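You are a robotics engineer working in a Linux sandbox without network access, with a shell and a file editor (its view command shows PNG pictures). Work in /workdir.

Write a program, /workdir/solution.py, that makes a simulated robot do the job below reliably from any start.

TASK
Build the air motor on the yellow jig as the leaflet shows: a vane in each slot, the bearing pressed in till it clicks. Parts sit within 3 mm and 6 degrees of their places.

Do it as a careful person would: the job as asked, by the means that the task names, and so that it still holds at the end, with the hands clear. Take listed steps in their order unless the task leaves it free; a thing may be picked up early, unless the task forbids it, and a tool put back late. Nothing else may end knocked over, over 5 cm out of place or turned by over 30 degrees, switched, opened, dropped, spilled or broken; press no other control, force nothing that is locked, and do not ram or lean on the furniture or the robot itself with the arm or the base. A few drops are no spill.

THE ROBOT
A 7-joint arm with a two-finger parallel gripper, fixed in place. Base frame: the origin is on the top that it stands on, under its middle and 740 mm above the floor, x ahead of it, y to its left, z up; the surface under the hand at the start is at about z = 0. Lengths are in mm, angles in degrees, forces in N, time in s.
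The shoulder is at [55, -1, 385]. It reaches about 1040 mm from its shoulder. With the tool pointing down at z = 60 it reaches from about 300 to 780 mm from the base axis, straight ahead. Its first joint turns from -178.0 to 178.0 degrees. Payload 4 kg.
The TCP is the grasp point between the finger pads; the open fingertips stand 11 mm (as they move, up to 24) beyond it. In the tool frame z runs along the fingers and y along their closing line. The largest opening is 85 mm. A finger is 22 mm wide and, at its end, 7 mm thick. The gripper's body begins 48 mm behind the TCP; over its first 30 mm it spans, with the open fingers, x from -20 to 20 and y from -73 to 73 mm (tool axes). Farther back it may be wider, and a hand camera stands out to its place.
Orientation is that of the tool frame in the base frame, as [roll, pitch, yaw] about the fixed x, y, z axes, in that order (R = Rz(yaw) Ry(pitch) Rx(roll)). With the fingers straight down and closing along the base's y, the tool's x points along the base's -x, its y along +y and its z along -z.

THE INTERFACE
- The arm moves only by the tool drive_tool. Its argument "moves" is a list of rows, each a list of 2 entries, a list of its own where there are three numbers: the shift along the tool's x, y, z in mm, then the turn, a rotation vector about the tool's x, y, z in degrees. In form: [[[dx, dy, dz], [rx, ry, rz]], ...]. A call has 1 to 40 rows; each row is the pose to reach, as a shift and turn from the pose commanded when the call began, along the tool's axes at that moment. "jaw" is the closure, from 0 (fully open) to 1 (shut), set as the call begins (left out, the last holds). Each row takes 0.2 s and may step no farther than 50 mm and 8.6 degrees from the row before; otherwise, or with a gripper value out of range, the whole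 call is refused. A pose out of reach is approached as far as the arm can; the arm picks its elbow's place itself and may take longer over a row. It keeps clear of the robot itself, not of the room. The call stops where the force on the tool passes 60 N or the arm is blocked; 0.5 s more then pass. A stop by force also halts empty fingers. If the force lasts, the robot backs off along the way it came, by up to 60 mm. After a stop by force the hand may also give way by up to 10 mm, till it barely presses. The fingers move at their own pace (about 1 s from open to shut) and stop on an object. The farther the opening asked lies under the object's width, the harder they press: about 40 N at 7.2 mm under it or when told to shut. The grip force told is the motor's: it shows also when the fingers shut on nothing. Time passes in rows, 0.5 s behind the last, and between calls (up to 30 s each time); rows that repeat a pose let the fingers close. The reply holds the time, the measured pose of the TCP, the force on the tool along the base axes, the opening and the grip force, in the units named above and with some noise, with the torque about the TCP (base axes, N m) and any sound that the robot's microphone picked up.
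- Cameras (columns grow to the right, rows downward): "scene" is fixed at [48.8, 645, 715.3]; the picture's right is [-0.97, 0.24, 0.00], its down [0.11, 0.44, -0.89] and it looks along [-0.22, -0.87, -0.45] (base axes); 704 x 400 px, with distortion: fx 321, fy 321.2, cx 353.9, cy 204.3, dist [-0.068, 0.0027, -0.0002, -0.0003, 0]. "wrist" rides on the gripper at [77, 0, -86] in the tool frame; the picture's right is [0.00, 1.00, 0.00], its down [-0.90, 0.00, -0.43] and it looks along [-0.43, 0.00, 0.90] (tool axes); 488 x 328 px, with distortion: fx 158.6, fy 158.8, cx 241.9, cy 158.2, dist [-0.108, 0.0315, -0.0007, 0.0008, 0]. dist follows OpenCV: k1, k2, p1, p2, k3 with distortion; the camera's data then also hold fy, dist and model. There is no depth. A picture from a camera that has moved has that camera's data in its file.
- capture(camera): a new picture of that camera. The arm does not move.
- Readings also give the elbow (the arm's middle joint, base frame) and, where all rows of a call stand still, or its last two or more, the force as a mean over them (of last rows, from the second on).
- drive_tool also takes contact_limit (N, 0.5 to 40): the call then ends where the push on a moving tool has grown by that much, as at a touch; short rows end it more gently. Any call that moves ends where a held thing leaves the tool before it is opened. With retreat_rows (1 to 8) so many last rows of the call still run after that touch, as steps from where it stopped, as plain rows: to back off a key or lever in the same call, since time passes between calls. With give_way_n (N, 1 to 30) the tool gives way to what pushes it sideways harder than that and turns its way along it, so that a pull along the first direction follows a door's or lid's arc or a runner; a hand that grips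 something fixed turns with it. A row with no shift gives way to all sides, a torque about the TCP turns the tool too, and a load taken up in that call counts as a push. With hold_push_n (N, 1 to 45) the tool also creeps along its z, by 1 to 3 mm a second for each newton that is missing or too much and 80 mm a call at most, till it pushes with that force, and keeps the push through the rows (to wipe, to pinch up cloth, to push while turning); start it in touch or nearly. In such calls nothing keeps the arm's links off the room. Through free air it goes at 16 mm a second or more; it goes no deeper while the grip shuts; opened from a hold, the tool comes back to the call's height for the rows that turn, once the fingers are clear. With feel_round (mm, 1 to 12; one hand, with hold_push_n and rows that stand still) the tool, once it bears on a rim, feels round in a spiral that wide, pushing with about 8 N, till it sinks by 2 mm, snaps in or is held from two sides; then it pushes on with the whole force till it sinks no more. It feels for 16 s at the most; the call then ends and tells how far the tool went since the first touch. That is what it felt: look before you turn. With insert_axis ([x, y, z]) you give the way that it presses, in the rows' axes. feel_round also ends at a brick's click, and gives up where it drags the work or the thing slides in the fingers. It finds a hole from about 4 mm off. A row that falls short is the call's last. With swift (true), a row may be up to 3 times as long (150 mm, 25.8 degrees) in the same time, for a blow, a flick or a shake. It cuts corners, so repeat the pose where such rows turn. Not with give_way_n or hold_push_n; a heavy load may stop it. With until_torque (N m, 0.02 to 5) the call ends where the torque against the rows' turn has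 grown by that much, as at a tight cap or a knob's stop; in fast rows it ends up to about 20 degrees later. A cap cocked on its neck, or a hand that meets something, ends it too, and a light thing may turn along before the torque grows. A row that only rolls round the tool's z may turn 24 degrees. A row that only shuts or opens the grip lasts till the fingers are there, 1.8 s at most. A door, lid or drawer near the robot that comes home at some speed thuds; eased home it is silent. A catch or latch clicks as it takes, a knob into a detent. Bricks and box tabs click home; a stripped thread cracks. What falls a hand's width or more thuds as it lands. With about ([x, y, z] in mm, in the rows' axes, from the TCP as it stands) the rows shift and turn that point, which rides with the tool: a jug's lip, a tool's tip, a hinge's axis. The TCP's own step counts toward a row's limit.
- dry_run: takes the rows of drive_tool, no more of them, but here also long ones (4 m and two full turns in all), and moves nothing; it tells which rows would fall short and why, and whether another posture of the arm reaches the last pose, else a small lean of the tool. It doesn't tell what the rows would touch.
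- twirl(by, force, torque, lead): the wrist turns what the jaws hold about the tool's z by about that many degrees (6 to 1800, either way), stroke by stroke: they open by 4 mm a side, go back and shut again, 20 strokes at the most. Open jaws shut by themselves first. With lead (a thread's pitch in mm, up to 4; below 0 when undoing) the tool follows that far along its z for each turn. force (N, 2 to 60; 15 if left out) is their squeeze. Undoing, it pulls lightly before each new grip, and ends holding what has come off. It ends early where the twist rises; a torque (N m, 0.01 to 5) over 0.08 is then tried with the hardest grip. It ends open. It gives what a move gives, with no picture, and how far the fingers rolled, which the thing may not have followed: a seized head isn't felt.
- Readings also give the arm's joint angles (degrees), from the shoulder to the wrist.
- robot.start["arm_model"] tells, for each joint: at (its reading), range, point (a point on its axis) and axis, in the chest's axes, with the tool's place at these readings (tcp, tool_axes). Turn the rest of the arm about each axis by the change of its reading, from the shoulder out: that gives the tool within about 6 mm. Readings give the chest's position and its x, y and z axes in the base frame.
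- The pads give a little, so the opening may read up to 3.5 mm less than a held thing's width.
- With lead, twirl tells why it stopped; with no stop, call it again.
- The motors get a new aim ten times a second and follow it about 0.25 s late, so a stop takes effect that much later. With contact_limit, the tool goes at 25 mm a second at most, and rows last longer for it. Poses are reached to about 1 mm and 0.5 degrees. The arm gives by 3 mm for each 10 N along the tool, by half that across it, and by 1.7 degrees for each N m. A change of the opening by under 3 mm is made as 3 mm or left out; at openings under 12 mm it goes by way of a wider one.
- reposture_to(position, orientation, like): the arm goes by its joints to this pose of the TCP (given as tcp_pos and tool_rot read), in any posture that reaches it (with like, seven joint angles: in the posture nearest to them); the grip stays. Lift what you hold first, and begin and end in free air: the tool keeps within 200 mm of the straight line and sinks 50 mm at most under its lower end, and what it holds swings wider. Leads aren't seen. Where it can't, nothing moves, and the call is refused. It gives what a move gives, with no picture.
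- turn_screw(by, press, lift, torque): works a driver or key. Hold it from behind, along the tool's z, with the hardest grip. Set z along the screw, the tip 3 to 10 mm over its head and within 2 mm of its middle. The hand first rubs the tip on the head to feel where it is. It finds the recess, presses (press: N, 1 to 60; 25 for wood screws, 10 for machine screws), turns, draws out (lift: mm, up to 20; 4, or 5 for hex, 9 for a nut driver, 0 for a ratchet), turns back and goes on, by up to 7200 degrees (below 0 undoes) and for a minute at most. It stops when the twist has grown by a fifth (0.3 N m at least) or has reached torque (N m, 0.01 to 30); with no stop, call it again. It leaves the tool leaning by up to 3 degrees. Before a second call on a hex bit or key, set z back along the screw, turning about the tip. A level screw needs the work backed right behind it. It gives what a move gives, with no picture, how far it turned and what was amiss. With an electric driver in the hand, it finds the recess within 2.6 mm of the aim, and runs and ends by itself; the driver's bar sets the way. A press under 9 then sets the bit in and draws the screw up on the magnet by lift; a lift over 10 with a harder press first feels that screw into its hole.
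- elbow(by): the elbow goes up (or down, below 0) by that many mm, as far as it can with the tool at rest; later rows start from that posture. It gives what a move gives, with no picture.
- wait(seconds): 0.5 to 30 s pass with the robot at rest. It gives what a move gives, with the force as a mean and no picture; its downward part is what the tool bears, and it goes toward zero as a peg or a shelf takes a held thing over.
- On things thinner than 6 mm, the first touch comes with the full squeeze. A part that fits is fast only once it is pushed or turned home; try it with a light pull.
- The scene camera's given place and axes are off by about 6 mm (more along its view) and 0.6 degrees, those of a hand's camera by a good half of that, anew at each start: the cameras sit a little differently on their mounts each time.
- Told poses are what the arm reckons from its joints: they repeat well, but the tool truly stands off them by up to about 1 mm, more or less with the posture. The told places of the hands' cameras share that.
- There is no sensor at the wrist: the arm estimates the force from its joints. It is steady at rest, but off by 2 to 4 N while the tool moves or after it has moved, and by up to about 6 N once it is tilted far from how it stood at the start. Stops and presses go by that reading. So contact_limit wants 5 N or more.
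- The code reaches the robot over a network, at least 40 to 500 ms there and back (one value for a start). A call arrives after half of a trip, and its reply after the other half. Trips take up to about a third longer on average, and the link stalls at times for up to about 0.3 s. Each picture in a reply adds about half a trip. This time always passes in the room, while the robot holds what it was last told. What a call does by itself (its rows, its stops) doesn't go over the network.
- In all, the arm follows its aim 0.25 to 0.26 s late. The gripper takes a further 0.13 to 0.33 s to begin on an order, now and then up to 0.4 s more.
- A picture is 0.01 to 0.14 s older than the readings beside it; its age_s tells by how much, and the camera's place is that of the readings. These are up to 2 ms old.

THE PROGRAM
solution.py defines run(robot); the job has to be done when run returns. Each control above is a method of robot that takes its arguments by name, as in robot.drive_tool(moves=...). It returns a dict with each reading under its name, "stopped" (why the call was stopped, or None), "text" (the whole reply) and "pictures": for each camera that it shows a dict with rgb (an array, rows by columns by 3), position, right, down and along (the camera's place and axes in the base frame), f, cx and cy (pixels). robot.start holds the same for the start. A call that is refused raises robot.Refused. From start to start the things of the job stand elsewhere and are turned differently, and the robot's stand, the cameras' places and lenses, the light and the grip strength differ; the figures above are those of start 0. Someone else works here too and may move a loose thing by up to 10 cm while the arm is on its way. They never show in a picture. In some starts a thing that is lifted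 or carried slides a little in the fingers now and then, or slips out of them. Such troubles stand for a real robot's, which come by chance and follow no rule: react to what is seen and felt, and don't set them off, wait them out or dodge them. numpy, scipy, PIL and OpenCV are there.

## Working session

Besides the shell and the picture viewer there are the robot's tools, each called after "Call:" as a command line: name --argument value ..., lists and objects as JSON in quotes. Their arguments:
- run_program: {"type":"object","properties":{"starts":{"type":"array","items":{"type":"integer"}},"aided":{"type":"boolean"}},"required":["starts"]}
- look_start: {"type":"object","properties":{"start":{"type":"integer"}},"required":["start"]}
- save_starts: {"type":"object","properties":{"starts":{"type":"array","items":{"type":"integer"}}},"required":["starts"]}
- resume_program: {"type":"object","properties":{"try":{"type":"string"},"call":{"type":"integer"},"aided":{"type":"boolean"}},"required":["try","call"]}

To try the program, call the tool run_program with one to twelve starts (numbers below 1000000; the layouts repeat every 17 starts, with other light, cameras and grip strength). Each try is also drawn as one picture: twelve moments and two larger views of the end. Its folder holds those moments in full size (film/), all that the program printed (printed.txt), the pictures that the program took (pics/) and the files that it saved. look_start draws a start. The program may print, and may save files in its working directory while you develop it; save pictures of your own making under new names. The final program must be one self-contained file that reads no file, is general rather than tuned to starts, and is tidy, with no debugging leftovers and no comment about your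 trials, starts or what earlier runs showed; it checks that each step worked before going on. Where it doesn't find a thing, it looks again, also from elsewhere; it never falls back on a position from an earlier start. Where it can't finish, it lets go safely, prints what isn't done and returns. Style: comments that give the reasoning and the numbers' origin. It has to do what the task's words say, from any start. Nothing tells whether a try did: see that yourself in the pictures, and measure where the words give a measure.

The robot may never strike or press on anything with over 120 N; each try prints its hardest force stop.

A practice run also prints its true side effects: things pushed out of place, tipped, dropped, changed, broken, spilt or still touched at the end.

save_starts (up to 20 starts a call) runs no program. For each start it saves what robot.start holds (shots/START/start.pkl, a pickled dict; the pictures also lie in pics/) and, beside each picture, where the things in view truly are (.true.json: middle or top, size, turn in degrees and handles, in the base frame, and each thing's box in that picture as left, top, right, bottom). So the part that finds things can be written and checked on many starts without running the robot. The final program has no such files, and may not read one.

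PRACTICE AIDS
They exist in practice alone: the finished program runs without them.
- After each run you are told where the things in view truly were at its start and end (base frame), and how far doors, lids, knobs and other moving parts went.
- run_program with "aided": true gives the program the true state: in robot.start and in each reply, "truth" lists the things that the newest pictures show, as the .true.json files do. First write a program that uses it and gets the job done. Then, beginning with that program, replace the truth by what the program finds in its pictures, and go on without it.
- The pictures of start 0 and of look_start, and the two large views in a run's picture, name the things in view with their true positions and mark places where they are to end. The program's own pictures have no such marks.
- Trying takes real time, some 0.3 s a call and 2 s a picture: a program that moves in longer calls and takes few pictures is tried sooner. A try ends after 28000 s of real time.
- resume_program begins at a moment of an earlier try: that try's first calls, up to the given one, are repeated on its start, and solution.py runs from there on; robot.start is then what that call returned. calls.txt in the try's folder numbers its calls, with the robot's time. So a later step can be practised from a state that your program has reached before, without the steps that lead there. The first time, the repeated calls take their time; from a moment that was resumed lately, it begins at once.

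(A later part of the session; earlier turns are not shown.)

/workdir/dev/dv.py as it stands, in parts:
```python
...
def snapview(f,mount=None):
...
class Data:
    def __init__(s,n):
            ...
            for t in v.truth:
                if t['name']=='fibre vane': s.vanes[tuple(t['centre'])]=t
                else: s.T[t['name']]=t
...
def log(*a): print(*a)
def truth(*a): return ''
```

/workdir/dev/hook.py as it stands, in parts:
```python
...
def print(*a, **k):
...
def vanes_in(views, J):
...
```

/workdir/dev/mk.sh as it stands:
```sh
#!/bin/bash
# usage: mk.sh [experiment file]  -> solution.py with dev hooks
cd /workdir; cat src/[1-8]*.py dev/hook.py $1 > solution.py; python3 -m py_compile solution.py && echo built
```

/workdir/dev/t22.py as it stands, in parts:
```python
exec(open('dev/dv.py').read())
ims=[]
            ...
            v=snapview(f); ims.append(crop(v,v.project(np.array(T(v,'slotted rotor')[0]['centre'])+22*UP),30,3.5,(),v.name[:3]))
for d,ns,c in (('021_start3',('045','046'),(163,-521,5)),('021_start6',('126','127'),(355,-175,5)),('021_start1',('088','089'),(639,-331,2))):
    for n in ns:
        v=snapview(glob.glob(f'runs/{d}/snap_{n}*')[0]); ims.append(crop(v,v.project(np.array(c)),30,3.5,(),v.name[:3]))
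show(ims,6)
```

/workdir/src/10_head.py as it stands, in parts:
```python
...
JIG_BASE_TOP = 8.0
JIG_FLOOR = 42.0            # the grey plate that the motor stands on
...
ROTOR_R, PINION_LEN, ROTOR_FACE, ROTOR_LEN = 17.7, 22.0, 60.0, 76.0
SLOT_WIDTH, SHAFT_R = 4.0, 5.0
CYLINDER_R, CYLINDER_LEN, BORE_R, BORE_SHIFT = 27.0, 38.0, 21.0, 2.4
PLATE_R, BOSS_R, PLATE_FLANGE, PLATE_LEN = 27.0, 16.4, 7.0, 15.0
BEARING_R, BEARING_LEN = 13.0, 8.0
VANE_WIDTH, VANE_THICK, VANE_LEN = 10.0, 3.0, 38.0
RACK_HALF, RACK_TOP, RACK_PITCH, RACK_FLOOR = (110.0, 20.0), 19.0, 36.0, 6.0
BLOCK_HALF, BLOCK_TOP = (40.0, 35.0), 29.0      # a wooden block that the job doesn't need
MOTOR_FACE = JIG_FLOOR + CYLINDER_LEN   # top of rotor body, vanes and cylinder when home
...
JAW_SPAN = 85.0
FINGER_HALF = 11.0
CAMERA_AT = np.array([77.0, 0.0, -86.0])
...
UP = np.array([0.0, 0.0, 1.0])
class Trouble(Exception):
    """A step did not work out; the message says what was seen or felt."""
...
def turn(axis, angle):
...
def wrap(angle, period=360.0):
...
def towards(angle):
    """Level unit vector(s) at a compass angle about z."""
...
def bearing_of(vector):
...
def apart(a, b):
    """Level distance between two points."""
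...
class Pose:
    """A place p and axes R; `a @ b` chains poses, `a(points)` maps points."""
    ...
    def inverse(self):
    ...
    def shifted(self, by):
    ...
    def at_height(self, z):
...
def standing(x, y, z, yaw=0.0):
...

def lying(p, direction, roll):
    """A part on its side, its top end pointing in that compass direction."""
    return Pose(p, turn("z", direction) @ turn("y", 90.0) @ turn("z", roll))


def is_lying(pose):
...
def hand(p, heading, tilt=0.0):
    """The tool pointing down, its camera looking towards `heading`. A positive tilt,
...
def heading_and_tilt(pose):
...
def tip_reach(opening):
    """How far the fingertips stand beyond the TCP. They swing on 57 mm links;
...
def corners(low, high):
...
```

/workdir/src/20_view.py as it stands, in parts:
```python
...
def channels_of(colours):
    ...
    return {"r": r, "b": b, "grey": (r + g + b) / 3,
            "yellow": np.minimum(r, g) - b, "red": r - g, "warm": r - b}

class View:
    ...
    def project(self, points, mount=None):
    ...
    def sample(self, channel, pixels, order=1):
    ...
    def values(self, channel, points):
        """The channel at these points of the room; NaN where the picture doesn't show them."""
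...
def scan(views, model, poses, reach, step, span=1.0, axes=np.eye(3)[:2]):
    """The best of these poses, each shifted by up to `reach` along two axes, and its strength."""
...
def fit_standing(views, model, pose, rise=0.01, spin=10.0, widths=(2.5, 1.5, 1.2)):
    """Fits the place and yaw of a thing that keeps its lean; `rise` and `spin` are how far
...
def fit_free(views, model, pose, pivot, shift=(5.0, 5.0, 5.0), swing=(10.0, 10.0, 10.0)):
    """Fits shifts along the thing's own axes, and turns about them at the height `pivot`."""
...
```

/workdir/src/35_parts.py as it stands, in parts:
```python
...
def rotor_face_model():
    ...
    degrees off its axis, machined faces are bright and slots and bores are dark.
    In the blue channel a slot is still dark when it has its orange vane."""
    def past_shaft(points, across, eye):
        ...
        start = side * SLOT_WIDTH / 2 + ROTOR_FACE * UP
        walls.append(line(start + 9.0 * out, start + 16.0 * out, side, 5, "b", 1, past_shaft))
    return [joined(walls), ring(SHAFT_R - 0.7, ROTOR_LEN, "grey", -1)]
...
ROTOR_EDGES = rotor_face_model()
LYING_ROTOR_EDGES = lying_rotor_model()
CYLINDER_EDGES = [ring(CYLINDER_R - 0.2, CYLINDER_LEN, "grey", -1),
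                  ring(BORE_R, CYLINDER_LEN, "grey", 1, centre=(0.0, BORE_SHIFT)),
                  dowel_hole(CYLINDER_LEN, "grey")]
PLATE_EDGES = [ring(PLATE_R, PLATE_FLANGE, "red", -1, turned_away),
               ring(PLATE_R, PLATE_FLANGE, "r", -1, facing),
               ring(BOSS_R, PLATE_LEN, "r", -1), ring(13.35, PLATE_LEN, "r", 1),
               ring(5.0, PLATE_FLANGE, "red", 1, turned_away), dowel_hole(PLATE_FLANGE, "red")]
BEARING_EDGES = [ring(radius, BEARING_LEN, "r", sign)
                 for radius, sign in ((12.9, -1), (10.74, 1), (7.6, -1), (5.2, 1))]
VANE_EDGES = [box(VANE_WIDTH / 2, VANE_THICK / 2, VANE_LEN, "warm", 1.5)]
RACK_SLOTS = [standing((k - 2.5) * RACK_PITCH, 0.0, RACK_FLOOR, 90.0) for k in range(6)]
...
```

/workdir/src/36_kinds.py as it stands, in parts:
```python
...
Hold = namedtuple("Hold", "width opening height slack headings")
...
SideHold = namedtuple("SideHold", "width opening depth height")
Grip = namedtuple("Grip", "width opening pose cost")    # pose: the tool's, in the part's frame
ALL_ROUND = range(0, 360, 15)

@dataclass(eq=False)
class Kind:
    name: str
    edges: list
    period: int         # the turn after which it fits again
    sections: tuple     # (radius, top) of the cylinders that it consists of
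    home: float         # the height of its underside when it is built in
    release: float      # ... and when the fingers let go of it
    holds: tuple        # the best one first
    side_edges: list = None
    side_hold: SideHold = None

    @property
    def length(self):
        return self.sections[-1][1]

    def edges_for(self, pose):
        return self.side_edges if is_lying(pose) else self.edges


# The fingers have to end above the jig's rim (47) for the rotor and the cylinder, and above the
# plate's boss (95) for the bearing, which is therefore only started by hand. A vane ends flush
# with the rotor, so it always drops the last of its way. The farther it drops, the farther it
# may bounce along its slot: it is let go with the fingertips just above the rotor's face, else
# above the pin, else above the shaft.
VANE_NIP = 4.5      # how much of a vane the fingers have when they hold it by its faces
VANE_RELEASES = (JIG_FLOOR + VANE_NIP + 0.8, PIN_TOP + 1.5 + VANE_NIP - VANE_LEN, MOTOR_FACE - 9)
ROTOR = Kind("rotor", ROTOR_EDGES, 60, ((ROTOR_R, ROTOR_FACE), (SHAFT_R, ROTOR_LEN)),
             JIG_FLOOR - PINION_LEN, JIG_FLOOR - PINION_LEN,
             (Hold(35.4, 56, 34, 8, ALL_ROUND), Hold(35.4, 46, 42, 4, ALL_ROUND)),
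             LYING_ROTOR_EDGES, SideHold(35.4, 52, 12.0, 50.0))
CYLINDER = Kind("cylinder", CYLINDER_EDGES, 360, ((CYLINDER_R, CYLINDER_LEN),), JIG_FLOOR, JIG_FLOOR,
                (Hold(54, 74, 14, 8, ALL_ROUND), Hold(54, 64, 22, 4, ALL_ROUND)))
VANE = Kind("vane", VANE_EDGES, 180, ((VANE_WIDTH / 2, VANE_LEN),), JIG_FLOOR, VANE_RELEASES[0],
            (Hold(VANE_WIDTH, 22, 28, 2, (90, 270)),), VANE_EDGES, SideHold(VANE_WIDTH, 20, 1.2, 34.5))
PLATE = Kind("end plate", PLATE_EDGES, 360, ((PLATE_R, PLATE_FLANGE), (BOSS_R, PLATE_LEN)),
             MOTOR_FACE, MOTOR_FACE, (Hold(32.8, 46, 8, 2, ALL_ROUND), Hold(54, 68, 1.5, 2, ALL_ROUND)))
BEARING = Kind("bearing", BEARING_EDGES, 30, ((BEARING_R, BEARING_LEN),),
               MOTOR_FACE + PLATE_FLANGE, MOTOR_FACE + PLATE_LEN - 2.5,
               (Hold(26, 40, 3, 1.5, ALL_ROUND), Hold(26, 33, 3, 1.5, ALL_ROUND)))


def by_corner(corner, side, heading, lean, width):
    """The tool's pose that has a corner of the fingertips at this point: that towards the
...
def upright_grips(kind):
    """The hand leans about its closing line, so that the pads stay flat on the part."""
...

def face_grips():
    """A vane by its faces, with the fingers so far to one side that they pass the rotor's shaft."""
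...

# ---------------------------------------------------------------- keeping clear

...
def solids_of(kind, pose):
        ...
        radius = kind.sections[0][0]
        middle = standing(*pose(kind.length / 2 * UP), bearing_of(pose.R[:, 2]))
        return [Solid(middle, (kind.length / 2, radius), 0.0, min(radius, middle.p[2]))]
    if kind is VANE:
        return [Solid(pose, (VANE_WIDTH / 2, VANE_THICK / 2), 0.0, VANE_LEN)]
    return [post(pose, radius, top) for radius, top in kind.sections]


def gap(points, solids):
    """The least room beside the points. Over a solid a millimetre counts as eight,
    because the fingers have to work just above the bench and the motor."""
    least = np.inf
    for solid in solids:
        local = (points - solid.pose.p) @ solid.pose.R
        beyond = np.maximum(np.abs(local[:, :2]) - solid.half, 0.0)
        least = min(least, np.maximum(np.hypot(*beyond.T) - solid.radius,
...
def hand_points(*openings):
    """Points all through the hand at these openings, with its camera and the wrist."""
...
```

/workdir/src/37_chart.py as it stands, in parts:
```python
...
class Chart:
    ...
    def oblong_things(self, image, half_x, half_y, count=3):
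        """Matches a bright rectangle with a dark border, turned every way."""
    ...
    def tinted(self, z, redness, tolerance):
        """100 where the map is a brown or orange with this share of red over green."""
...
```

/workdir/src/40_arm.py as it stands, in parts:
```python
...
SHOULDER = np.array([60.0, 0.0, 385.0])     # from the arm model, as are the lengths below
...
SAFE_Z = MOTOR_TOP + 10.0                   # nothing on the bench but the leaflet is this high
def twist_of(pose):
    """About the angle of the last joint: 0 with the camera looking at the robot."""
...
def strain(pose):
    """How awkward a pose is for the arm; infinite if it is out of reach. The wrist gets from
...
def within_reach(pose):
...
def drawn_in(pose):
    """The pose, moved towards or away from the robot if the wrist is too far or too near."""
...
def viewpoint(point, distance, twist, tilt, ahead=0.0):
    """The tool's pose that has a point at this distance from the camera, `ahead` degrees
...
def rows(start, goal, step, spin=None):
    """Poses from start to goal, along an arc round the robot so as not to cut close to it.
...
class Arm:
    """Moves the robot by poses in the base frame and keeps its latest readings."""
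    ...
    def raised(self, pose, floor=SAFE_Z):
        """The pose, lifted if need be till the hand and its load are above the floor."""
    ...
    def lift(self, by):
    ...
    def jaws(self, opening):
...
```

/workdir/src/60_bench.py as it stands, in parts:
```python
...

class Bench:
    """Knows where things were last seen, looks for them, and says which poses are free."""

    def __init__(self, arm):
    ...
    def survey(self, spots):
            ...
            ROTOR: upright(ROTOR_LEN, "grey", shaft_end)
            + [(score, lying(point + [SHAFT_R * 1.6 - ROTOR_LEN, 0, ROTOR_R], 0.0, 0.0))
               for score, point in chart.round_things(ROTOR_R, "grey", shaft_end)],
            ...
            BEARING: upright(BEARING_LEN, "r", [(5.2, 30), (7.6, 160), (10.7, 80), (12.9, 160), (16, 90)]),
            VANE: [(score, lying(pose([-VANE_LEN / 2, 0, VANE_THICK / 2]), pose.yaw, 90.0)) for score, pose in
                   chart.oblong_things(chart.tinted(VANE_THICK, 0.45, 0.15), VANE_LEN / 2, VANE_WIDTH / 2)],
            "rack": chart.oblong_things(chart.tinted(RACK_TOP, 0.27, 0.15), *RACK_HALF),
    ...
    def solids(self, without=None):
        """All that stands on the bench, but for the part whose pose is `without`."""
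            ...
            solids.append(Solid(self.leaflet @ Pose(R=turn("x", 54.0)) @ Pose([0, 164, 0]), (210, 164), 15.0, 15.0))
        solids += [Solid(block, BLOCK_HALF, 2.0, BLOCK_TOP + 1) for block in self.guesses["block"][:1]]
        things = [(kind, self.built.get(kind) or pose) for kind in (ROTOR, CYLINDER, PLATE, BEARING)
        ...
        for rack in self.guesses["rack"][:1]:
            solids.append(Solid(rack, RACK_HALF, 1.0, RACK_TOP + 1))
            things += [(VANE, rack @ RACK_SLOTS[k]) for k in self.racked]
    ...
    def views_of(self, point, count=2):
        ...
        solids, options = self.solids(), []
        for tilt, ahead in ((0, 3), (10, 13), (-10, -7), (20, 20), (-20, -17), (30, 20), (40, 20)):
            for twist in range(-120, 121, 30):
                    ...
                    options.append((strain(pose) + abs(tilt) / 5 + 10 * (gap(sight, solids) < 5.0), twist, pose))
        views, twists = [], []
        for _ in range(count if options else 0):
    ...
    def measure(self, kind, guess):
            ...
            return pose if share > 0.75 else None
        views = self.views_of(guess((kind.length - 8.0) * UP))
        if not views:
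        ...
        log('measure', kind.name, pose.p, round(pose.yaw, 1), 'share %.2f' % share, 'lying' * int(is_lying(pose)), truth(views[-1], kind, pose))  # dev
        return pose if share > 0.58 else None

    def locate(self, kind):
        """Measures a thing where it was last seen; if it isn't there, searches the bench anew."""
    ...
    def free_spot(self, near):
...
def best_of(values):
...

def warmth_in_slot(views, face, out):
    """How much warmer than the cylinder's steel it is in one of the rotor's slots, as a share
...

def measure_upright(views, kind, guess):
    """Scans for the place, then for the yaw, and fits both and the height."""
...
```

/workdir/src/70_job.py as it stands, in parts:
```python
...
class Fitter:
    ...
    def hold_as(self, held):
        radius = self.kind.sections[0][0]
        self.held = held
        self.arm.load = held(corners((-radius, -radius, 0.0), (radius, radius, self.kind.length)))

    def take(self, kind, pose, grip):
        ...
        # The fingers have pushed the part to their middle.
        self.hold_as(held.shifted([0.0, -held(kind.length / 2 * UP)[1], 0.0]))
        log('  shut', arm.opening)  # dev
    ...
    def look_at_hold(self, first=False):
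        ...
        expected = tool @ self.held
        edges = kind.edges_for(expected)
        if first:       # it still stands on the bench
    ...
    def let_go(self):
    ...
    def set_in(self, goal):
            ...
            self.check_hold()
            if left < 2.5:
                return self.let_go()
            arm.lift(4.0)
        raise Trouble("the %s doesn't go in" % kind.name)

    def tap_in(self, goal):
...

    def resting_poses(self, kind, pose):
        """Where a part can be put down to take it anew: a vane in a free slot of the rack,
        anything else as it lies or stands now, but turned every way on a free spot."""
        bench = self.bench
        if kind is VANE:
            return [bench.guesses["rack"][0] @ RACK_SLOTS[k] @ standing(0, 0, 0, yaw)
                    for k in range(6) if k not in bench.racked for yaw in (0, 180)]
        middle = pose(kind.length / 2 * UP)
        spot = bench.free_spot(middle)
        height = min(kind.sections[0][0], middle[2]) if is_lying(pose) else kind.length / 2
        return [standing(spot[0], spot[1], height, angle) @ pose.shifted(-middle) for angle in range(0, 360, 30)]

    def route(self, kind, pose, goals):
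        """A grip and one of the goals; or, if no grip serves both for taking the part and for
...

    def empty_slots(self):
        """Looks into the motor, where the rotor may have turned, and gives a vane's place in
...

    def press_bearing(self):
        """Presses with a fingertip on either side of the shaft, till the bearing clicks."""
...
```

View /workdir/dev/m.png

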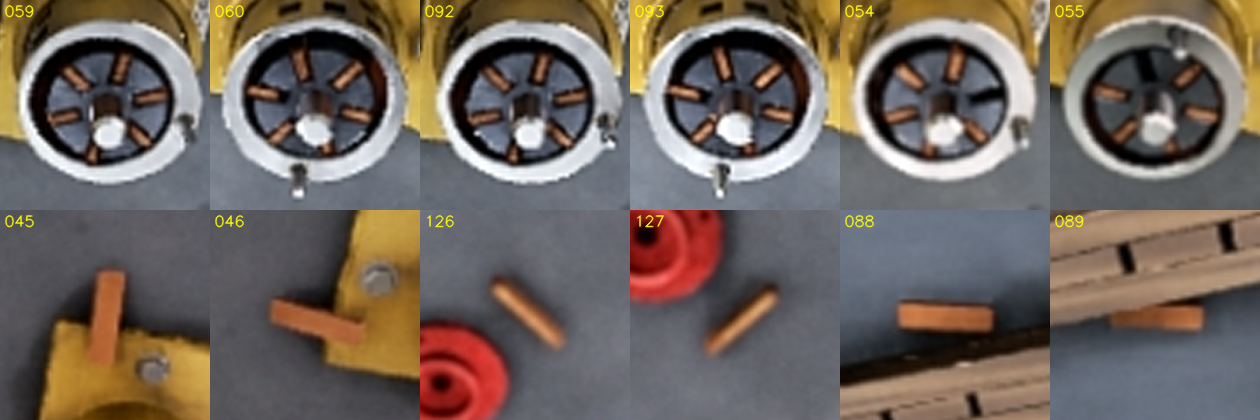

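```bash
cd /workdir && python3 - <<'EOF'
def sub(f,a,b):
    s=open(f).read(); assert s.count(a)==1,(f,a,s.count(a)); open(f,'w').write(s.replace(a,b))
sub('src/20_view.py','"red": r - g, "warm": r - b}','"red": r - g, "warm": r - b, "cool": 2 * b - r}')
EOF
cat > dev/t23.py <<'EOF'
exec(open('dev/dv.py').read())
def model(ch): return [ROTOR_EDGES[0]._replace(channel=ch),ROTOR_EDGES[1]]
E={}
for s in (0,2,4,5,7,9):
    F=sorted(glob.glob(f'runs/021_start{s}/snap_*empty_slots*.pkl'))
    for i,(a,b) in enumerate(zip(F[::2],F[1::2])):
        V=[snapview(a),snapview(b)]; t=[t for v in V for t in v.truth if t['name']=='slotted rotor']
        if not t: continue
        t=t[0]; c=t['centre']
        for v in V: v.channels['c15']=1.5*v.channels['b']-v.channels['r']; v.channels['c3']=3*v.channels['b']-v.channels['r']
        for ch in ('b','c3','cool','c15'):
            M=model(ch); poses=[standing(c[0],c[1],20,t['yaw']+1+d) for d in range(-30,30,4)]
            p,sh=fit_standing(V,M,scan(V,M,poses,1.5,.75)[0])
            E.setdefault(ch,[]).append((i,wrap(p.yaw-t['yaw'],60),apart(p.p,c),sh))
for ch,L in E.items():
    L=np.array(L)
    print(ch,[ '%d: %.1f/%.1f xy %.1f sh %.2f'%(i,np.std(L[m,1]),np.abs(L[m,1]).max(),L[m,2].mean(),L[m,3].min()) for i,m in ((0,L[:,0]<2),(2,(L[:,0]>=2)&(L[:,0]<5)),(5,L[:,0]>=5))])
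EOF
python3 -W ignore dev/t23.py
cat > dev/t24.py <<'EOF'
exec(open('dev/dv.py').read())
def vane_pose(middle,direction,pitch,roll):
    R=turn('z',direction)@turn('y',90-pitch)@turn('z',roll); return Pose(middle-R[:,2]*VANE_LEN/2,R)
def measure_stray(views,point,direction,M):
    poses=[vane_pose(point+[0,0,z],direction+d,0,90) for z in range(2,35,4) for d in (-16,-8,0,8,16)]
    pose,_=scan(views,M,poses,15,2.5,span=2.)
    middle,direction=pose(VANE_LEN/2*UP),bearing_of(pose.R[:,2]); fits=[]
    for roll in (90,0):
        poses=[vane_pose(middle+z*UP,direction+d,pitch,roll) for z in (-3,0,3) for d in (-4,0,4) for pitch in range(-40,41,10)]
        pose,_=scan(views,M,poses,3,1.5,span=1.5)
        pose,sh=fit_free(views,M,pose,VANE_LEN/2,(3,3,3),(5,5,5)); fits.append((edge_strength_all(views,M,pose),sh,pose))
    return fits
def edge_strength_all(views,M,pose): return scan(views,M,[pose],0,1)[1]
ims=[]
for d,ns in (('021_start3',('045','046')),('021_start3',('060','061')),('021_start6',('126','127')),('021_start1',('088','089')),('021_start1',('045','046')),('021_start1',('064','065')),('021_start3',('047','048')),('021_start6',('128','129'))):
    V=[snapview(glob.glob(f'runs/{d}/snap_{n}*')[0]) for n in ns]
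    l=[l for l in open(f'runs/{d}/log.txt') if l.startswith('[%d] measure vane'%int(ns[1]))][0]
    x=[float(a) for a in l.split('[')[2].split(']')[0].split()]; yaw=float(l.split(']')[2].split()[0])
    T=[t for v in V for t in v.truth if t['name']=='fibre vane']; t=min(T,key=lambda t:apart(t['centre'],x))
    for ch in ('warm','red'):
        M=[VANE_EDGES[0]._replace(channel=ch)]; best=None; t0=time.time()
        g=np.array(t['centre'])*[1,1,0]+[4,-3,0] if t['centre'][2]<20 or ns[0]=='047' else np.array(x)
        if ns[0]=='128': g=np.array([370.3,-133.7,0])+19*towards(-55)
        f=measure_stray(V,g,yaw-90+5 if 0 else bearing_of(SHOULDER-g)*0+ (yaw+90),M)
        print(d[4:],ns[0],ch,t['centre'],t['tilt'],['S %.1f sh %.2f err %s tilt %.0f roll %.0f'%(s,sh,np.round(p(19*UP)-t['centre'],1),np.degrees(np.arccos(p.R[2,2])),np.degrees(np.arcsin(abs(p.R[2,0])))) for s,sh,p in f],'%.1fs'%(time.time()-t0))
EOF
python3 -W ignore dev/t24.py
```

```text
b ['0: 0.5/0.9 xy 0.8 sh 0.69', '2: 1.0/3.0 xy 0.9 sh 0.57', '5: 6.5/12.4 xy 0.8 sh 0.44']
c3 ['0: 0.5/0.9 xy 0.8 sh 0.73', '2: 0.8/2.7 xy 0.9 sh 0.57', '5: 1.6/3.9 xy 0.8 sh 0.50']
cool ['0: 0.4/0.9 xy 0.8 sh 0.75', '2: 0.7/2.3 xy 0.9 sh 0.62', '5: 1.0/2.5 xy 0.7 sh 0.54']
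c15 ['0: 0.5/0.9 xy 0.8 sh 0.78', '2: 0.5/1.1 xy 0.8 sh 0.78', '5: 0.5/0.9 xy 0.6 sh 0.75']
start3 045 warm [163.0, -521.0, 8.0] 70 ['S 6.1 sh 0.78 err [-0.1 -0.6  2.5] tilt 118 roll 0', 'S 4.9 sh 0.49 err [1.  0.4 0.5] tilt 109 roll 64'] 0.4s
start3 045 red [163.0, -521.0, 8.0] 70 ['S 5.7 sh 0.95 err [-0.  -0.3  1.6] tilt 111 roll 3', 'S 4.9 sh 0.69 err [ 1.2  0.3 -0.5] tilt 104 roll 63'] 0.4s
start3 060 warm [163.0, -521.0, 8.0] 70 ['S 6.1 sh 0.80 err [ 0.2 -0.6  2. ] tilt 117 roll 1', 'S 4.1 sh 0.50 err [-0.1  0.5  2.6] tilt 92 roll 71'] 0.4s
start3 060 red [163.0, -521.0, 8.0] 70 ['S 5.7 sh 0.97 err [ 0.3 -0.5  1.1] tilt 110 roll 4', 'S 5.0 sh 0.66 err [ 1.1 -0.  -0.4] tilt 103 roll 64'] 0.4s
start6 126 warm [356.0, -178.0, 5.0] 90 ['S 5.6 sh 0.56 err [-3.   0.5 -2.8] tilt 87 roll 1', 'S 7.0 sh 0.91 err [-1.5  0.7  2.7] tilt 87 roll 85'] 0.4s
start6 126 red [356.0, -178.0, 5.0] 90 ['S 4.3 sh 0.53 err [-2.8  0.5 -2.5] tilt 88 roll 0', 'S 5.2 sh 0.94 err [-0.9  0.9  2.3] tilt 87 roll 86'] 0.4s
start1 088 warm [639.0, -331.0, 2.0] 90 ['S 7.0 sh 0.92 err [0.4 0.5 1.6] tilt 89 roll 21', 'S 6.6 sh 0.83 err [0.7 1.4 3.4] tilt 90 roll 73'] 0.4s
start1 088 red [639.0, -331.0, 2.0] 90 ['S 5.6 sh 0.92 err [0.4 0.5 1.5] tilt 90 roll 18', 'S 4.9 sh 0.74 err [-0.2 -0.2  3.3] tilt 89 roll 84'] 0.4s
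start1 045 warm [311.0, -157.0, 2.0] 90 ['S 9.2 sh 0.99 err [-0.4 -0.4  1.2] tilt 87 roll 4', 'S 6.5 sh 0.72 err [ 1.5 -1.8  5.6] tilt 88 roll 73'] 0.4s
start1 045 red [311.0, -157.0, 2.0] 90 ['S 6.9 sh 1.00 err [-0.3 -0.4  1.1] tilt 88 roll 1', 'S 5.0 sh 0.73 err [ 1.5 -1.8  5.6] tilt 88 roll 71'] 0.4s
start1 064 warm [560.0, -182.0, 2.0] 90 ['S 9.4 sh 0.93 err [-0.8 -0.5 -0.5] tilt 93 roll 5', 'S 9.3 sh 0.89 err [-0.5  0.3  1. ] tilt 92 roll 58'] 0.4s
start1 064 red [560.0, -182.0, 2.0] 90 ['S 7.2 sh 0.98 err [-0.7 -0.1  0.2] tilt 91 roll 2', 'S 7.1 sh 0.88 err [-0.6  0.3  1. ] tilt 92 roll 56'] 0.4s
start3 047 warm [205.0, -702.0, 25.0] 0 ['S 4.0 sh 0.48 err [-10.2  -8.2   7. ] tilt 125 roll 3', 'S 3.6 sh 0.54 err [-12.2 -12.4   5.1] tilt 126 roll 53'] 0.4s
start3 047 red [205.0, -702.0, 25.0] 0 ['S 2.7 sh 0.38 err [-9.9 -8.2  5.1] tilt 129 roll 2', 'S 2.4 sh 0.34 err [-13.5 -12.7   2.4] tilt 128 roll 51'] 0.4s
start6 128 warm [356.0, -178.0, 5.0] 90 ['S 3.3 sh 0.30 err [ 8.6 42.  26. ] tilt 69 roll 4', 'S 2.6 sh 0.43 err [12.  40.6 36.6] tilt 45 roll 45'] 0.4s
start6 128 red [356.0, -178.0, 5.0] 90 ['S 3.2 sh 0.33 err [ 8.1 42.7 27.6] tilt 70 roll 3', 'S 2.7 sh 0.43 err [11.6 42.4 33.5] tilt 46 roll 46'] 0.4s
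```

```bash
cd /workdir && python3 - <<'EOF'
import re
def sub(f,a,b):
    s=open(f).read(); assert s.count(a)==1,(f,a,s.count(a)); open(f,'w').write(s.replace(a,b))
def between(f,a,b,new):
    s=open(f).read(); i=s.index(a); j=s.index(b,i) if b else len(s); open(f,'w').write(s[:i]+new+s[j:])
sub('src/20_view.py','"cool": 2 * b - r','"cool": 1.5 * b - r')
P='src/35_parts.py'
sub(P,'In the blue channel a slot is still dark when it has its orange vane.','In the cool channel a slot is still dark when it has its orange vane.')
sub(P,'side, 5, "b", 1, past_shaft','side, 5, "cool", 1, past_shaft')
sub(P,'VANE_LEN, "warm", 1.5)','VANE_LEN, "red", 1.5)')
H='src/10_head.py'
sub(H,'''def lying(p, direction, roll):
    """A part on its side, its top end pointing in that compass direction."""
    return Pose(p, turn("z", direction) @ turn("y", 90.0) @ turn("z", roll))
''','''def lying(point, along, direction, roll, pitch=0.0):
    """A part on its side, its top end pointing in that compass direction. The point is
    on its axis, `along` from its underside."""
    axes = turn("z", direction) @ turn("y", 90.0 - pitch) @ turn("z", roll)
    return Pose(point - along * axes[:, 2], axes)
''')
K='src/36_kinds.py'
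between(K,'@dataclass(eq=False)','def by_corner','''@dataclass(eq=False)
class Kind:
    name: str
    edges: list
    period: int         # the turn after which it fits again
    sections: tuple     # (radius, top) of the cylinders that it consists of
    home: float         # the height of its underside when it is built in
    release: float      # ... and when the fingers let go of it
    holds: tuple        # the best one first

    @property
    def length(self):
        return self.sections[-1][1]

    def middle(self, pose):
        return pose(self.length / 2 * UP)

    def hull(self, pose):
        """Points that the part lies between."""
        if self is VANE:
            return pose(corners((-VANE_WIDTH / 2, -VANE_THICK / 2, 0), (VANE_WIDTH / 2, VANE_THICK / 2, VANE_LEN)))
        round_it = towards(np.arange(0.0, 360.0, 22.5))
        return pose(np.vstack([radius * round_it + z * UP for radius, top in self.sections for z in (0.0, top)]))


# The fingers have to end above the jig's rim (47) for the rotor and the cylinder, and above the
# plate's boss (95) for the bearing, which is therefore only started by hand.
ROTOR = Kind("rotor", ROTOR_EDGES, 60, ((ROTOR_R, ROTOR_FACE), (SHAFT_R, ROTOR_LEN)),
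             JIG_FLOOR - PINION_LEN, JIG_FLOOR - PINION_LEN,
             (Hold(35.4, 56, 34, 8, ALL_ROUND), Hold(35.4, 46, 42, 4, ALL_ROUND)))
CYLINDER = Kind("cylinder", CYLINDER_EDGES, 360, ((CYLINDER_R, CYLINDER_LEN),), JIG_FLOOR, JIG_FLOOR,
                (Hold(54, 74, 14, 8, ALL_ROUND), Hold(54, 64, 22, 4, ALL_ROUND)))
PLATE = Kind("end plate", PLATE_EDGES, 360, ((PLATE_R, PLATE_FLANGE), (BOSS_R, PLATE_LEN)),
             MOTOR_FACE, MOTOR_FACE, (Hold(32.8, 46, 8, 2, ALL_ROUND), Hold(54, 68, 1.5, 2, ALL_ROUND)))
BEARING = Kind("bearing", BEARING_EDGES, 30, ((BEARING_R, BEARING_LEN),),
               MOTOR_FACE + PLATE_FLANGE, MOTOR_FACE + PLATE_LEN - 2.5,
               (Hold(26, 40, 3, 1.5, ALL_ROUND), Hold(26, 33, 3, 1.5, ALL_ROUND)))
# A vane ends flush with the rotor, so it always drops the last of its way. Held well down by its
# edges, it is let go 9 deep in its slot, with the fingers above the shaft (96). After that drop it
# may bounce outward, so where the bore leaves it room to, it is only nipped by its faces and
# taken down till the fingertips are just above the rotor.
VANE = Kind("vane", VANE_EDGES, 180, ((VANE_WIDTH / 2, VANE_LEN),), JIG_FLOOR, MOTOR_FACE - 9,
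            (Hold(VANE_WIDTH, 22, 27, 2, (90, 270)),))
VANE_NIP = 4.5
VANE_LOW_RELEASE = JIG_FLOOR + VANE_NIP + 0.8
END_FOR_END = Pose(VANE_LEN * UP, turn("x", 180.0))


''')
between(K,'def face_grips','# ---------------------------------------------------------------- keeping clear','''def nips():
    """A vane by its faces, with the fingers so far to one side that they pass the rotor's shaft."""
    height = VANE_LEN - VANE_NIP + tip_reach(VANE_THICK)
    for side in (-1, 1):
        for heading in (0.0, 180.0):
            yield Grip(VANE_THICK, 14.0, hand([6.5 * side, 0.0, height], heading), 20.0)


def side_grips(hold, sky):
    """Grips on a lying part that has the heading `sky` of its own frame uppermost. With the hand
    leaning towards the part's top end, the turn that stands the part up leaves the hand leaning
    the other way, still above the work."""
    for lean in (30, 45, 60, 75, 90, 105, 120):
        # Beyond the upright, the fingertips' other corner is the lower one.
        side, height = (-1, hold.height) if lean <= 90 else (1, hold.height - 2 * FINGER_HALF)
        corner = -hold.depth * towards(sky) + height * UP
        for way, heading in ((1, sky), (-1, sky + 180.0)):
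            yield Grip(hold.width, hold.opening,
                       by_corner(corner, way * side, heading, way * lean, hold.width),
                       ((lean - 90) / 25.0) ** 2)


def fallen_vane_grips(pose):
    """A vane lies flat or on edge, and either end may become its top. Close beside a wall it
    is taken by its ends, with the fingers off to the open side."""
    sky = 90.0 * round(bearing_of(pose.R[2]) / 90.0)
    width, depth = (VANE_WIDTH, VANE_THICK / 2 - 0.4) if sky % 180 else (VANE_THICK, VANE_WIDTH / 2 - 1.5)
    for grip in side_grips(SideHold(width, width + 11.0, depth, VANE_LEN - 3.5), sky):
        yield grip
        yield grip._replace(pose=END_FOR_END @ standing(0, 0, 0, -2 * sky) @ grip.pose)
    flat = Pose(VANE_LEN / 2 * UP, np.c_[towards(sky + 90.0), UP, towards(sky)])
    for offset in (0.0, -5.0, 5.0, -9.0, 9.0):
        for heading in (0.0, 180.0):
            yield Grip(VANE_LEN, VANE_LEN + 10.0, flat @ hand([offset, 0.0, tip_reach(VANE_LEN) - depth], heading),
                       3.0 + abs(offset) / 3)


def grips_on(kind, pose):
    if not is_lying(pose):
        return list(upright_grips(kind)) + (list(nips()) if kind is VANE else [])
    if kind is VANE:
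        return list(fallen_vane_grips(pose))
    return list(side_grips(SideHold(35.4, 52, 12.0, 50.0), bearing_of(pose.R[2])))


''')
sub(K,'''        middle = standing(*pose(kind.length / 2 * UP), bearing_of(pose.R[:, 2]))
''','''        middle = standing(*kind.middle(pose), bearing_of(pose.R[:, 2]))
''')
B='src/60_bench.py'
sub(B,'lying(point + [SHAFT_R * 1.6 - ROTOR_LEN, 0, ROTOR_R], 0.0, 0.0))','lying(point + ROTOR_R * UP, SHAFT_MIDDLE, 0.0, 0.0))')
sub(B,'''lying(pose([-VANE_LEN / 2, 0, VANE_THICK / 2]), pose.yaw, 90.0)) for score, pose in
                   chart.oblong_things(chart.tinted(VANE_THICK, 0.45, 0.15), VANE_LEN / 2, VANE_WIDTH / 2)],''',
'''lying(pose.p, VANE_LEN / 2, pose.yaw, 90.0)) for score, pose in
                   chart.oblong_things(chart.tinted(BEARING_LEN, 0.45, 0.15), VANE_LEN / 2, VANE_WIDTH / 2, 4)],''')
sub(B,'BLOCK_HALF, 2.0, BLOCK_TOP + 1)','BLOCK_HALF, 2.0, BLOCK_TOP)')
sub(B,'RACK_HALF, 1.0, RACK_TOP + 1)','RACK_HALF, 0.5, RACK_TOP)')
between(B,'        views = self.views_of(guess((kind.length - 8.0) * UP))','    def locate','''        if kind is VANE:
            views, method = self.views_of(kind.middle(guess) + 8.0 * UP, 3), measure_fallen_vane
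        else:
            views = self.views_of(guess((kind.length - 8.0) * UP))
            method = measure_lying_rotor if is_lying(guess) else measure_upright
        if not views:
            return None
        pose, share = method(views, kind, guess)
        log('measure', kind.name, kind.middle(pose), round(pose.yaw, 1), 'share %.2f' % share, 'tilt %.0f roll %.0f' % (np.degrees(np.arccos(pose.R[2, 2])), np.degrees(np.arcsin(abs(pose.R[2, 0])))) * int(pose.R[2, 2] < .999), truth(views[-1], kind, pose))  # dev
        return pose if share > (0.7 if kind is VANE else 0.58) else None

''')
between(B,'def measure_upright',None,'''def settled(kind, pose):
    """Pictures tell heights only to about 2 mm, so a part that is that near to the top of
    the bench, the jig's base, the rack, the block or the motor is taken to rest on it."""
    lowest = kind.hull(pose)[:, 2].min()
    sink = min((lowest - top for top in (0.0, JIG_BASE_TOP, RACK_TOP, BLOCK_TOP, MOTOR_FACE)), key=abs)
    return pose.shifted(-sink * UP) if abs(sink) < 3.5 else pose


def measure_upright(views, kind, guess):
    """Scans for the place, then for the yaw, and fits both and the height. The part may stand
    higher than guessed: on the jig's base, or not quite home."""
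    x, y, z = guess.p
    fits = []
    for rise in (0.0, 4.0, 8.0):
        poses = [standing(x, y, z + rise, k * kind.period / 8) for k in range(8)]
        pose, _ = scan(views, kind.edges, poses, 12.0, 1.5)
        pose, _ = scan(views, kind.edges, [standing(*pose.p, yaw) for yaw in range(0, kind.period, 5)], 1.5, 0.75)
        fits.append(fit_standing(views, kind.edges, pose, rise=4.0))
    pose, share = max(fits, key=lambda found: found[1])
    return fit_standing(views, kind.edges, settled(kind, pose)) if pose.p[2] < 12.0 else (pose, share)


def measure_lying_rotor(views, kind, guess):
    """Only the place of its bright shaft is known from the chart."""
    point = guess(SHAFT_MIDDLE * UP)
    poses = [lying(point, SHAFT_MIDDLE, a, roll) for a in range(0, 360, 6) for roll in range(0, 60, 15)]
    pose, _ = scan(views, LYING_ROTOR_EDGES, poses, 6.0, 2.0, span=1.5)
    pose, _ = fit_free(views, LYING_ROTOR_EDGES, pose, ROTOR_LEN / 2, (3, 3, 5), (3, 3, 10))
    level = lying(pose.p, 0.0, bearing_of(pose.R[:, 2]), bearing_of([-pose.R[2, 0], pose.R[2, 1]]))
    return fit_standing(views, LYING_ROTOR_EDGES, level.at_height(guess.p[2]), spin=5.0)


def measure_fallen_vane(views, kind, guess):
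    """It may lie on top of something, or lean on it with one end; flat or on edge."""
    half = VANE_LEN / 2
    poses = [lying(kind.middle(guess) + z * UP, half, a, 90.0) for z in range(2, 35, 4) for a in range(0, 180, 9)]
    pose, _ = scan(views, kind.edges, poses, 15.0, 2.5, span=2.0)
    middle, direction, fits = kind.middle(pose), bearing_of(pose.R[:, 2]), []
    for roll in (90.0, 0.0):
        poses = [lying(middle + z * UP, half, direction + a, roll, pitch)
                 for z in (-3, 0, 3) for a in (-4, 0, 4) for pitch in range(-50, 51, 10)]
        pose, _ = scan(views, kind.edges, poses, 3.0, 1.5, span=1.5)
        pose, _ = fit_free(views, kind.edges, pose, half, (3, 3, 3), (5, 5, 0.1))
        upward = pose.R[:, 2] * np.sign(pose.R[2, 2])
        pitch = np.degrees(np.arcsin(upward[2]))
        pose = lying(kind.middle(pose), half, bearing_of(upward), roll, pitch if pitch > 7.0 else 0.0)
        fits.append(fit_standing(views, kind.edges, settled(kind, pose), spin=5.0))
    return max(fits, key=lambda found: found[1])
''')
sub(B,'''

class Bench:''','''SHAFT_MIDDLE = (ROTOR_FACE + ROTOR_LEN) / 2


class Bench:''')
between(B,'def warmth_in_slot','def settled','''def warmth_on_motor(views, face, points):
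    """How much warmer than the cylinder's steel these points are, as a share of the steel's
    brightness: about -0.05 for an empty slot and 0.2 to 0.5 for a vane."""
    steel, warmth = face + 25.0 * towards(np.arange(0, 360, 10)), []
    for view in views:
        red, blue = (np.median(view.sample(channel, view.project(steel))) for channel in "rb")
        warmth.append(np.mean(view.values("r", points) / red - view.values("b", points) / blue))
    return warmth


''')
J='src/70_job.py'
sub(J,'''        radius = self.kind.sections[0][0]
        self.held = held
        self.arm.load = held(corners((-radius, -radius, 0.0), (radius, radius, self.kind.length)))
''','''        self.held, self.arm.load = held, self.kind.hull(held)
''')
sub(J,'-held(kind.length / 2 * UP)[1]','-kind.middle(held)[1]')
sub(J,'edges = kind.edges_for(expected)','edges = LYING_ROTOR_EDGES if is_lying(expected) else kind.edges')
sub(J,'''            if left < 2.5:
                return self.let_go()
            arm.lift(4.0)''','''            if left < 2.5:
                self.let_go()
                self.bench.guesses[kind] = [goal.at_height(kind.home)]
                return
            arm.lift(4.0)''')
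between(J,'    def resting_poses','    def route','''    def resting_poses(self, kind, pose):
        """Where a part can be put down to take it anew: a vane from the rack in another of its
        slots, anything else as it lies or stands now, but turned every way on a free spot."""
        bench = self.bench
        if kind is VANE and pose.R[2, 2] > 0.99:
            return [bench.guesses["rack"][0] @ RACK_SLOTS[k] @ standing(0, 0, 0, yaw)
                    for k in range(6) if k not in bench.racked for yaw in (0, 180)]
        middle = kind.middle(pose)
        spot = bench.free_spot(middle) + (middle[2] - kind.hull(pose)[:, 2].min()) * UP
        return [standing(*spot, angle) @ pose.shifted(-middle) for angle in range(0, 360, 30)]

''')
sub(J,'''            if kind is VANE:
                self.tap_in(goal)''','''            if kind is VANE and abs(goal.R[2, 2]) > 0.99:
                self.tap_in(goal)''')
between(J,'    def empty_slots','    def press_bearing','''    def look_into_motor(self):
        """Gives a vane's place in each empty slot, for the rotor as it is turned now, and the
        place of a vane that has fallen across the motor, or None."""
        bench = self.bench
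        rotor = bench.built[ROTOR]
        views = bench.views_of(rotor(ROTOR_FACE * UP))
        poses = [standing(*rotor.p, rotor.yaw + d) for d in range(-30, 30, 4)]
        seen, share = fit_standing(views, ROTOR_EDGES, scan(views, ROTOR_EDGES, poses, 1.5, 0.75)[0])
        bench.built[ROTOR] = standing(*rotor.p, seen.yaw)
        # The rotor's play in the jig is about as large as the pictures' error, so both count alike.
        face = (rotor.p + seen.p) / 2 + ROTOR_FACE * UP
        slots, litter = [], []
        W, X = [], []  # dev
        for yaw in seen.yaw + np.arange(0.0, 360.0, 60.0):
            # A vane covers this stretch wherever it stands in its slot; the shaft may hide it in one view.
            stretch = face + np.outer(np.linspace(13.0, 16.5, 5), towards(yaw))
            if best_of(warmth_on_motor(views, face, stretch)) < 0.09:
                slots.append(standing(*face + VANE_PLACE * towards(yaw), yaw))
            W.append(round(100 * best_of(warmth_on_motor(views, face, stretch))))  # dev
            for radius, aside in ((14.0, 30.0), (25.0, 0.0), (25.0, 30.0)):
                point = face + radius * towards(yaw + aside) + VANE_THICK * UP
                X.append(min(warmth_on_motor(views, face, point[None])))  # dev
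                if all(warmth > 0.25 for warmth in warmth_on_motor(views, face, point[None])):
                    litter.append(point - VANE_THICK * UP)
        log('motor', (bench.jig.inverse() @ seen).p[:2], 'yaw %.1f' % wrap(seen.yaw - bench.jig.yaw, 60), 'share %.2f' % share, W, 'litter %.2f' % max(X), vanes_in(views, bench.jig))  # dev
        return slots, np.mean(litter, 0) if litter else None

    def clear_motor(self, place):
        """Lays a vane that has fallen on the motor down on the bench."""
        pose = self.bench.measure(VANE, lying(place, VANE_LEN / 2, 0.0, 90.0))
        if pose:
            self.bring(VANE, pose, plan(VANE, pose, self.resting_poses(VANE, pose), self.bench.solids()))
        return bool(pose)

    def fit_vane(self, slots):
        """Brings one vane to one of these slots, or a step on the way there."""
        bench = self.bench
        rack = bench.locate("rack")
        places = [rack @ slot for slot in RACK_SLOTS]
        if len(bench.racked) < len(slots):
            bench.racked |= bench.seen_racked

        def play(slot):     # how far the bore lets a vane stray outward from its place
            return BORE_R + BORE_SHIFT * slot.R[:, 0] @ bench.jig.R[:, 1] - VANE_PLACE - VANE_WIDTH / 2
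        slots = sorted(slots, key=play)
        choices = [slot.at_height(VANE.release) for slot in slots]
        if len(bench.racked) < len(slots):
            # One has fallen. It goes first, as it may be in the way, and into a tight slot.
            bench.guesses[VANE], source = [], None
            pose = bench.locate(VANE)
        else:
            # The roomy slots get the nearest vanes: only an upright hand can nip them.
            source = min(bench.racked, key=lambda k: apart(places[k].p, SHOULDER))
            pose = places[source]
            if play(slots[-1]) > 2.5:
                choices.insert(0, slots[-1].at_height(VANE_LOW_RELEASE))
        routes = (self.route(VANE, pose, [slot @ standing(0, 0, 0, yaw) @ end for yaw in (0, 180)
                                          for end in (Pose(), END_FOR_END)]) for slot in choices)
        route = next(filter(None, routes), None)
        bench.racked.discard(source)
        self.bring(VANE, pose, route)
        bench.racked |= {k for k in range(6) if apart(places[k].p, route[1].p) < 1.0}

    def fit_vanes(self):
        for _ in range(20):
            try:
                slots, litter = self.look_into_motor()
                if litter is not None and self.clear_motor(litter):
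                    continue
                if not slots:
                    return
                self.fit_vane(slots)
            except Trouble as trouble:
                print("trying again:", trouble)
        raise Trouble("not all six vanes are in")

''')
sub(H,'''RACK_HALF, RACK_TOP''','''VANE_PLACE = 12.7           # a vane's middle from the rotor's axis, when flush with its side
RACK_HALF, RACK_TOP''')
EOF
cat > dev/t24.py <<'EOF'
exec(open('dev/dv.py').read())
for d,ns in (('021_start3',('045','046')),('021_start3',('060','061')),('021_start6',('126','127')),('021_start1',('088','089')),('021_start1',('045','046')),('021_start1',('064','065')),('021_start3',('047','048'))):
    V=[snapview(glob.glob(f'runs/{d}/snap_{n}*')[0]) for n in ns]
    l=[l for l in open(f'runs/{d}/log.txt') if l.startswith('[%d] measure vane'%int(ns[1]))][0]
    x=[float(a) for a in l.split('[')[2].split(']')[0].split()]
    T=[t for v in V for t in v.truth if t['name']=='fibre vane']; t=min(T,key=lambda t:apart(t['centre'],x)); t0=time.time()
    p,sh=measure_fallen_vane(V,VANE,lying(np.array(t['centre'])*[1,1,0]+[4,-3,0],19,0,90))
    G=grips_on(VANE,p)
    print(d[4:],ns[0],t['centre'],t['tilt'],'sh %.2f err %s tilt %.0f roll %.0f'%(sh,np.round(p(19*UP)-t['centre'],1),np.degrees(np.arccos(p.R[2,2])),np.degrees(np.arcsin(abs(p.R[2,0])))),'%.1fs'%(time.time()-t0), 'lowest', np.round(sorted(set(np.round([(p@g.pose)(hand_points(g.width)[hand_points(g.width)[:,2]>0])[:,2].min() for g in G],1)))[:4],1), max((p@g.pose).R[2,2] for g in G).round(2), set(round(np.linalg.det(g.pose.R)) for g in G))
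EOF
python3 -W ignore dev/t24.py
cat > dev/t25.py <<'EOF'
exec(open('dev/dv.py').read())
class A:
    load=np.zeros((0,3)); raised=Arm.raised
    def travel(s,p,**k): s.p=p
    def look(s): return s.p
D=Data(8); b=Bench.__new__(Bench); b.arm=A(); b.jig=D.jig; b.built={}; b.racked=set(); b.leaflet=None
b.guesses={k:[] for k in (ROTOR,CYLINDER,PLATE,BEARING,'rack','block')}
for r in (150,175,200,230,260,300,700,760,820,860):
    print(r,[(round(twist_of(p)),round(heading_and_tilt(p)[1]),round(np.linalg.norm(p(CAMERA_AT)-(SHOULDER*[1,1,0]+r*towards(-60)+30*UP)))) for p in b.views_of(SHOULDER*[1,1,0]+r*towards(-60)+30*UP,3)])
EOF
python3 dev/t25.py
```

```text
start3 045 [163.0, -521.0, 8.0] 70 sh 0.95 err [ 0.4 -0.   0.4] tilt 68 roll 0 1.0s lowest [-2.2  1.7  5.   7.2] -0.15 {1}
start3 060 [163.0, -521.0, 8.0] 70 sh 0.97 err [ 0.6 -0.3  0. ] tilt 70 roll 0 0.9s lowest [-2.1  1.6  4.7  7.2] -0.17 {1}
start6 126 [356.0, -178.0, 5.0] 90 sh 0.71 err [-0.9  0.4  0. ] tilt 90 roll 90 0.9s lowest [1.5] -0.5 {1}
start1 088 [639.0, -331.0, 2.0] 90 sh 0.72 err [-0.3 -0.2 -0.5] tilt 90 roll 0 0.8s lowest [0.4] -0.5 {1}
start1 045 [311.0, -157.0, 2.0] 90 sh 0.97 err [-0.8 -0.5 -0.5] tilt 90 roll 0 1.0s lowest [0.4] -0.5 {1}
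start1 064 [560.0, -182.0, 2.0] 90 sh 0.97 err [-1.  -0.1 -0.5] tilt 90 roll 0 1.0s lowest [0.4] -0.5 {1}
start3 047 [205.0, -702.0, 25.0] 0 sh 0.34 err [-11.3 -10.1   5.1] tilt 59 roll 0 1.0s lowest [24.8 24.9 25.  25.1] 0.32 {1}
150 []
175 []
200 [(0, -20, 160), (34, -20, 160), (0, -20, 160)]
230 [(0, -10, 170), (113, 30, 200), (-113, 30, 200)]
260 [(0, 0, 190), (57, 0, 190), (-57, 0, 190)]
300 [(0, 0, 190), (87, 0, 190), (-87, 0, 190)]
700 [(0, 10, 200), (-89, 0, 190), (89, 0, 190)]
760 [(0, 20, 210), (58, 30, 200), (-58, 30, 200)]
820 [(0, 30, 200), (-29, 40, 200), (29, 40, 200)]
860 [(0, 40, 200), (29, 40, 200), (-29, 40, 200)]
```

```bash
cd /workdir && python3 - <<'EOF'
def sub(f,a,b):
    s=open(f).read(); assert s.count(a)==1,(f,a,s.count(a)); open(f,'w').write(s.replace(a,b))
def between(f,a,b,new):
    s=open(f).read(); i=s.index(a); j=s.index(b,i) if b else len(s); open(f,'w').write(s[:i]+new+s[j:])
B='src/60_bench.py'
between(B,'        for tilt, ahead in ((0, 3)','        views, twists','''        for tilt, ahead in ((0, 3), (10, 13), (-10, -7), (20, 20), (-20, -17), (-30, -22), (30, 20), (40, 20)):
            for twist in range(-120, 121, 30):
                for distance in range(160, 290, 10):
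                    pose = viewpoint(point, distance, twist, tilt, ahead)
                    if (within_reach(pose) and self.arm.raised(pose, SAFE_Z - 25.0).p[2] == pose.p[2]
                            and gap(pose(hand_points(JAW_SPAN)), solids) > 30.0):
                        hidden = gap(np.linspace(point, pose(CAMERA_AT), 20)[3:], solids) < 5.0
                        options.append((strain(pose) + abs(tilt) / 5 + distance / 20 + 10 * hidden, twist, pose))
                        break
''')
sub(B,'share > (0.7 if kind is VANE else 0.58)','share > 0.58')
EOF
python3 dev/t25.py
cat > dev/e10.py <<'EOF'
# drops vanes on purpose at random points of the way, to practise picking them up
import random
_carry = Fitter.carry
def _carry2(self, goal):
    a = self.arm
    if not hasattr(self, 'rng'): self.rng = random.Random(int(self.bench.jig.p[0] * 1000)); self.drops = 0
    if self.kind is VANE and self.grip.width < 5 and self.grip.opening == 14.0 and self.drops < 4 and self.rng.random() < 0.7:
        self.drops += 1
        up = a.raised(a.aim); over = a.raised(goal @ self.held.inverse()); R = [up] + rows(up, over, 5.0)
        s = min(max(self.rng.uniform(-0.1, 1.1), 0), 1); p = R[int(s * (len(R) - 1))]
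        a.travel(drawn_in(p).shifted([self.rng.uniform(-4, 4), self.rng.uniform(-4, 4), 0])); log('DROP at %.2f' % s); a.jaws(14); self.held = None
        raise Trouble('dropped on purpose')
    _carry(self, goal)
Fitter.carry = _carry2
EOF
dev/mk.sh dev/e10.py
cat > dev/sum.py <<'EOF'
import sys,glob,re
for d in sorted(glob.glob(f'runs/{sys.argv[1]}_*')):
    o=[]
    for l in open(d+'/log.txt'):
        n=l[1:l.index(']')]
        if 'PRINT' in l: o.append(n+':'+l.split('PRINT')[1].strip().replace('trying again: ','!').replace('the ','')[:34])
        elif 'DROP' in l: o.append('DROP'+l.split('at')[1].strip())
        elif 'left the tool' in l: o.append('SLIP')
        elif 'measure vane' in l:
            m=re.search(r'\[([^\]]*)\] \S+ share (\S+) (tilt \d+ roll \d+)?',l.split('measure vane')[1]); t=re.search(r'true-est \[([^\]]*)\]',l)
            o.append('V(z%.0f %s %s e%s)'%(float(m[1].split()[2]),m[2],(m[3] or '').replace('tilt ','t').replace(' roll ','r'),'%.0f'%sum(float(x)**2 for x in t[1].split())**.5 if t else '?'))
        elif 'route vane' in l: o.append('w'+l.split(' w ')[1].split('.')[0]+'>'+l.split('to [')[1].split(']')[0].split()[2].split('.')[0])
        elif '] tap (' in l and float(re.search(r'left (\S+)',l)[1])>5: o.append('x')
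        elif 'survey {' in l: o.append('S')
    s=re.sub(r'(( \S+)\2{2,})',lambda m:m[2]+'*%d'%(len(m[1])//len(m[2])),' '+' '.join(o))
    print(d[5:],s[:int(sys.argv[2]) if len(sys.argv)>2 else 900])
EOF
```

```text
150 [(0, -30, 210), (50, -30, 260), (-23, -10, 280)]
175 [(0, -30, 170), (57, -30, 220), (-28, -20, 240)]
200 [(0, -20, 160), (64, -30, 170), (-53, -10, 250)]
230 [(0, -20, 160), (66, -20, 160), (-66, -20, 160)]
260 [(0, -10, 170), (-85, 0, 210), (85, 0, 210)]
300 [(0, 0, 190), (-87, 0, 190), (87, 0, 190)]
700 [(0, 0, 190), (-89, 0, 190), (89, 0, 190)]
760 [(0, 20, 210), (-121, -30, 160), (121, -30, 160)]
820 [(0, 30, 200), (-29, 40, 200), (29, 40, 200)]
860 [(0, 40, 200), (29, 40, 200), (-29, 40, 200)]
built
```

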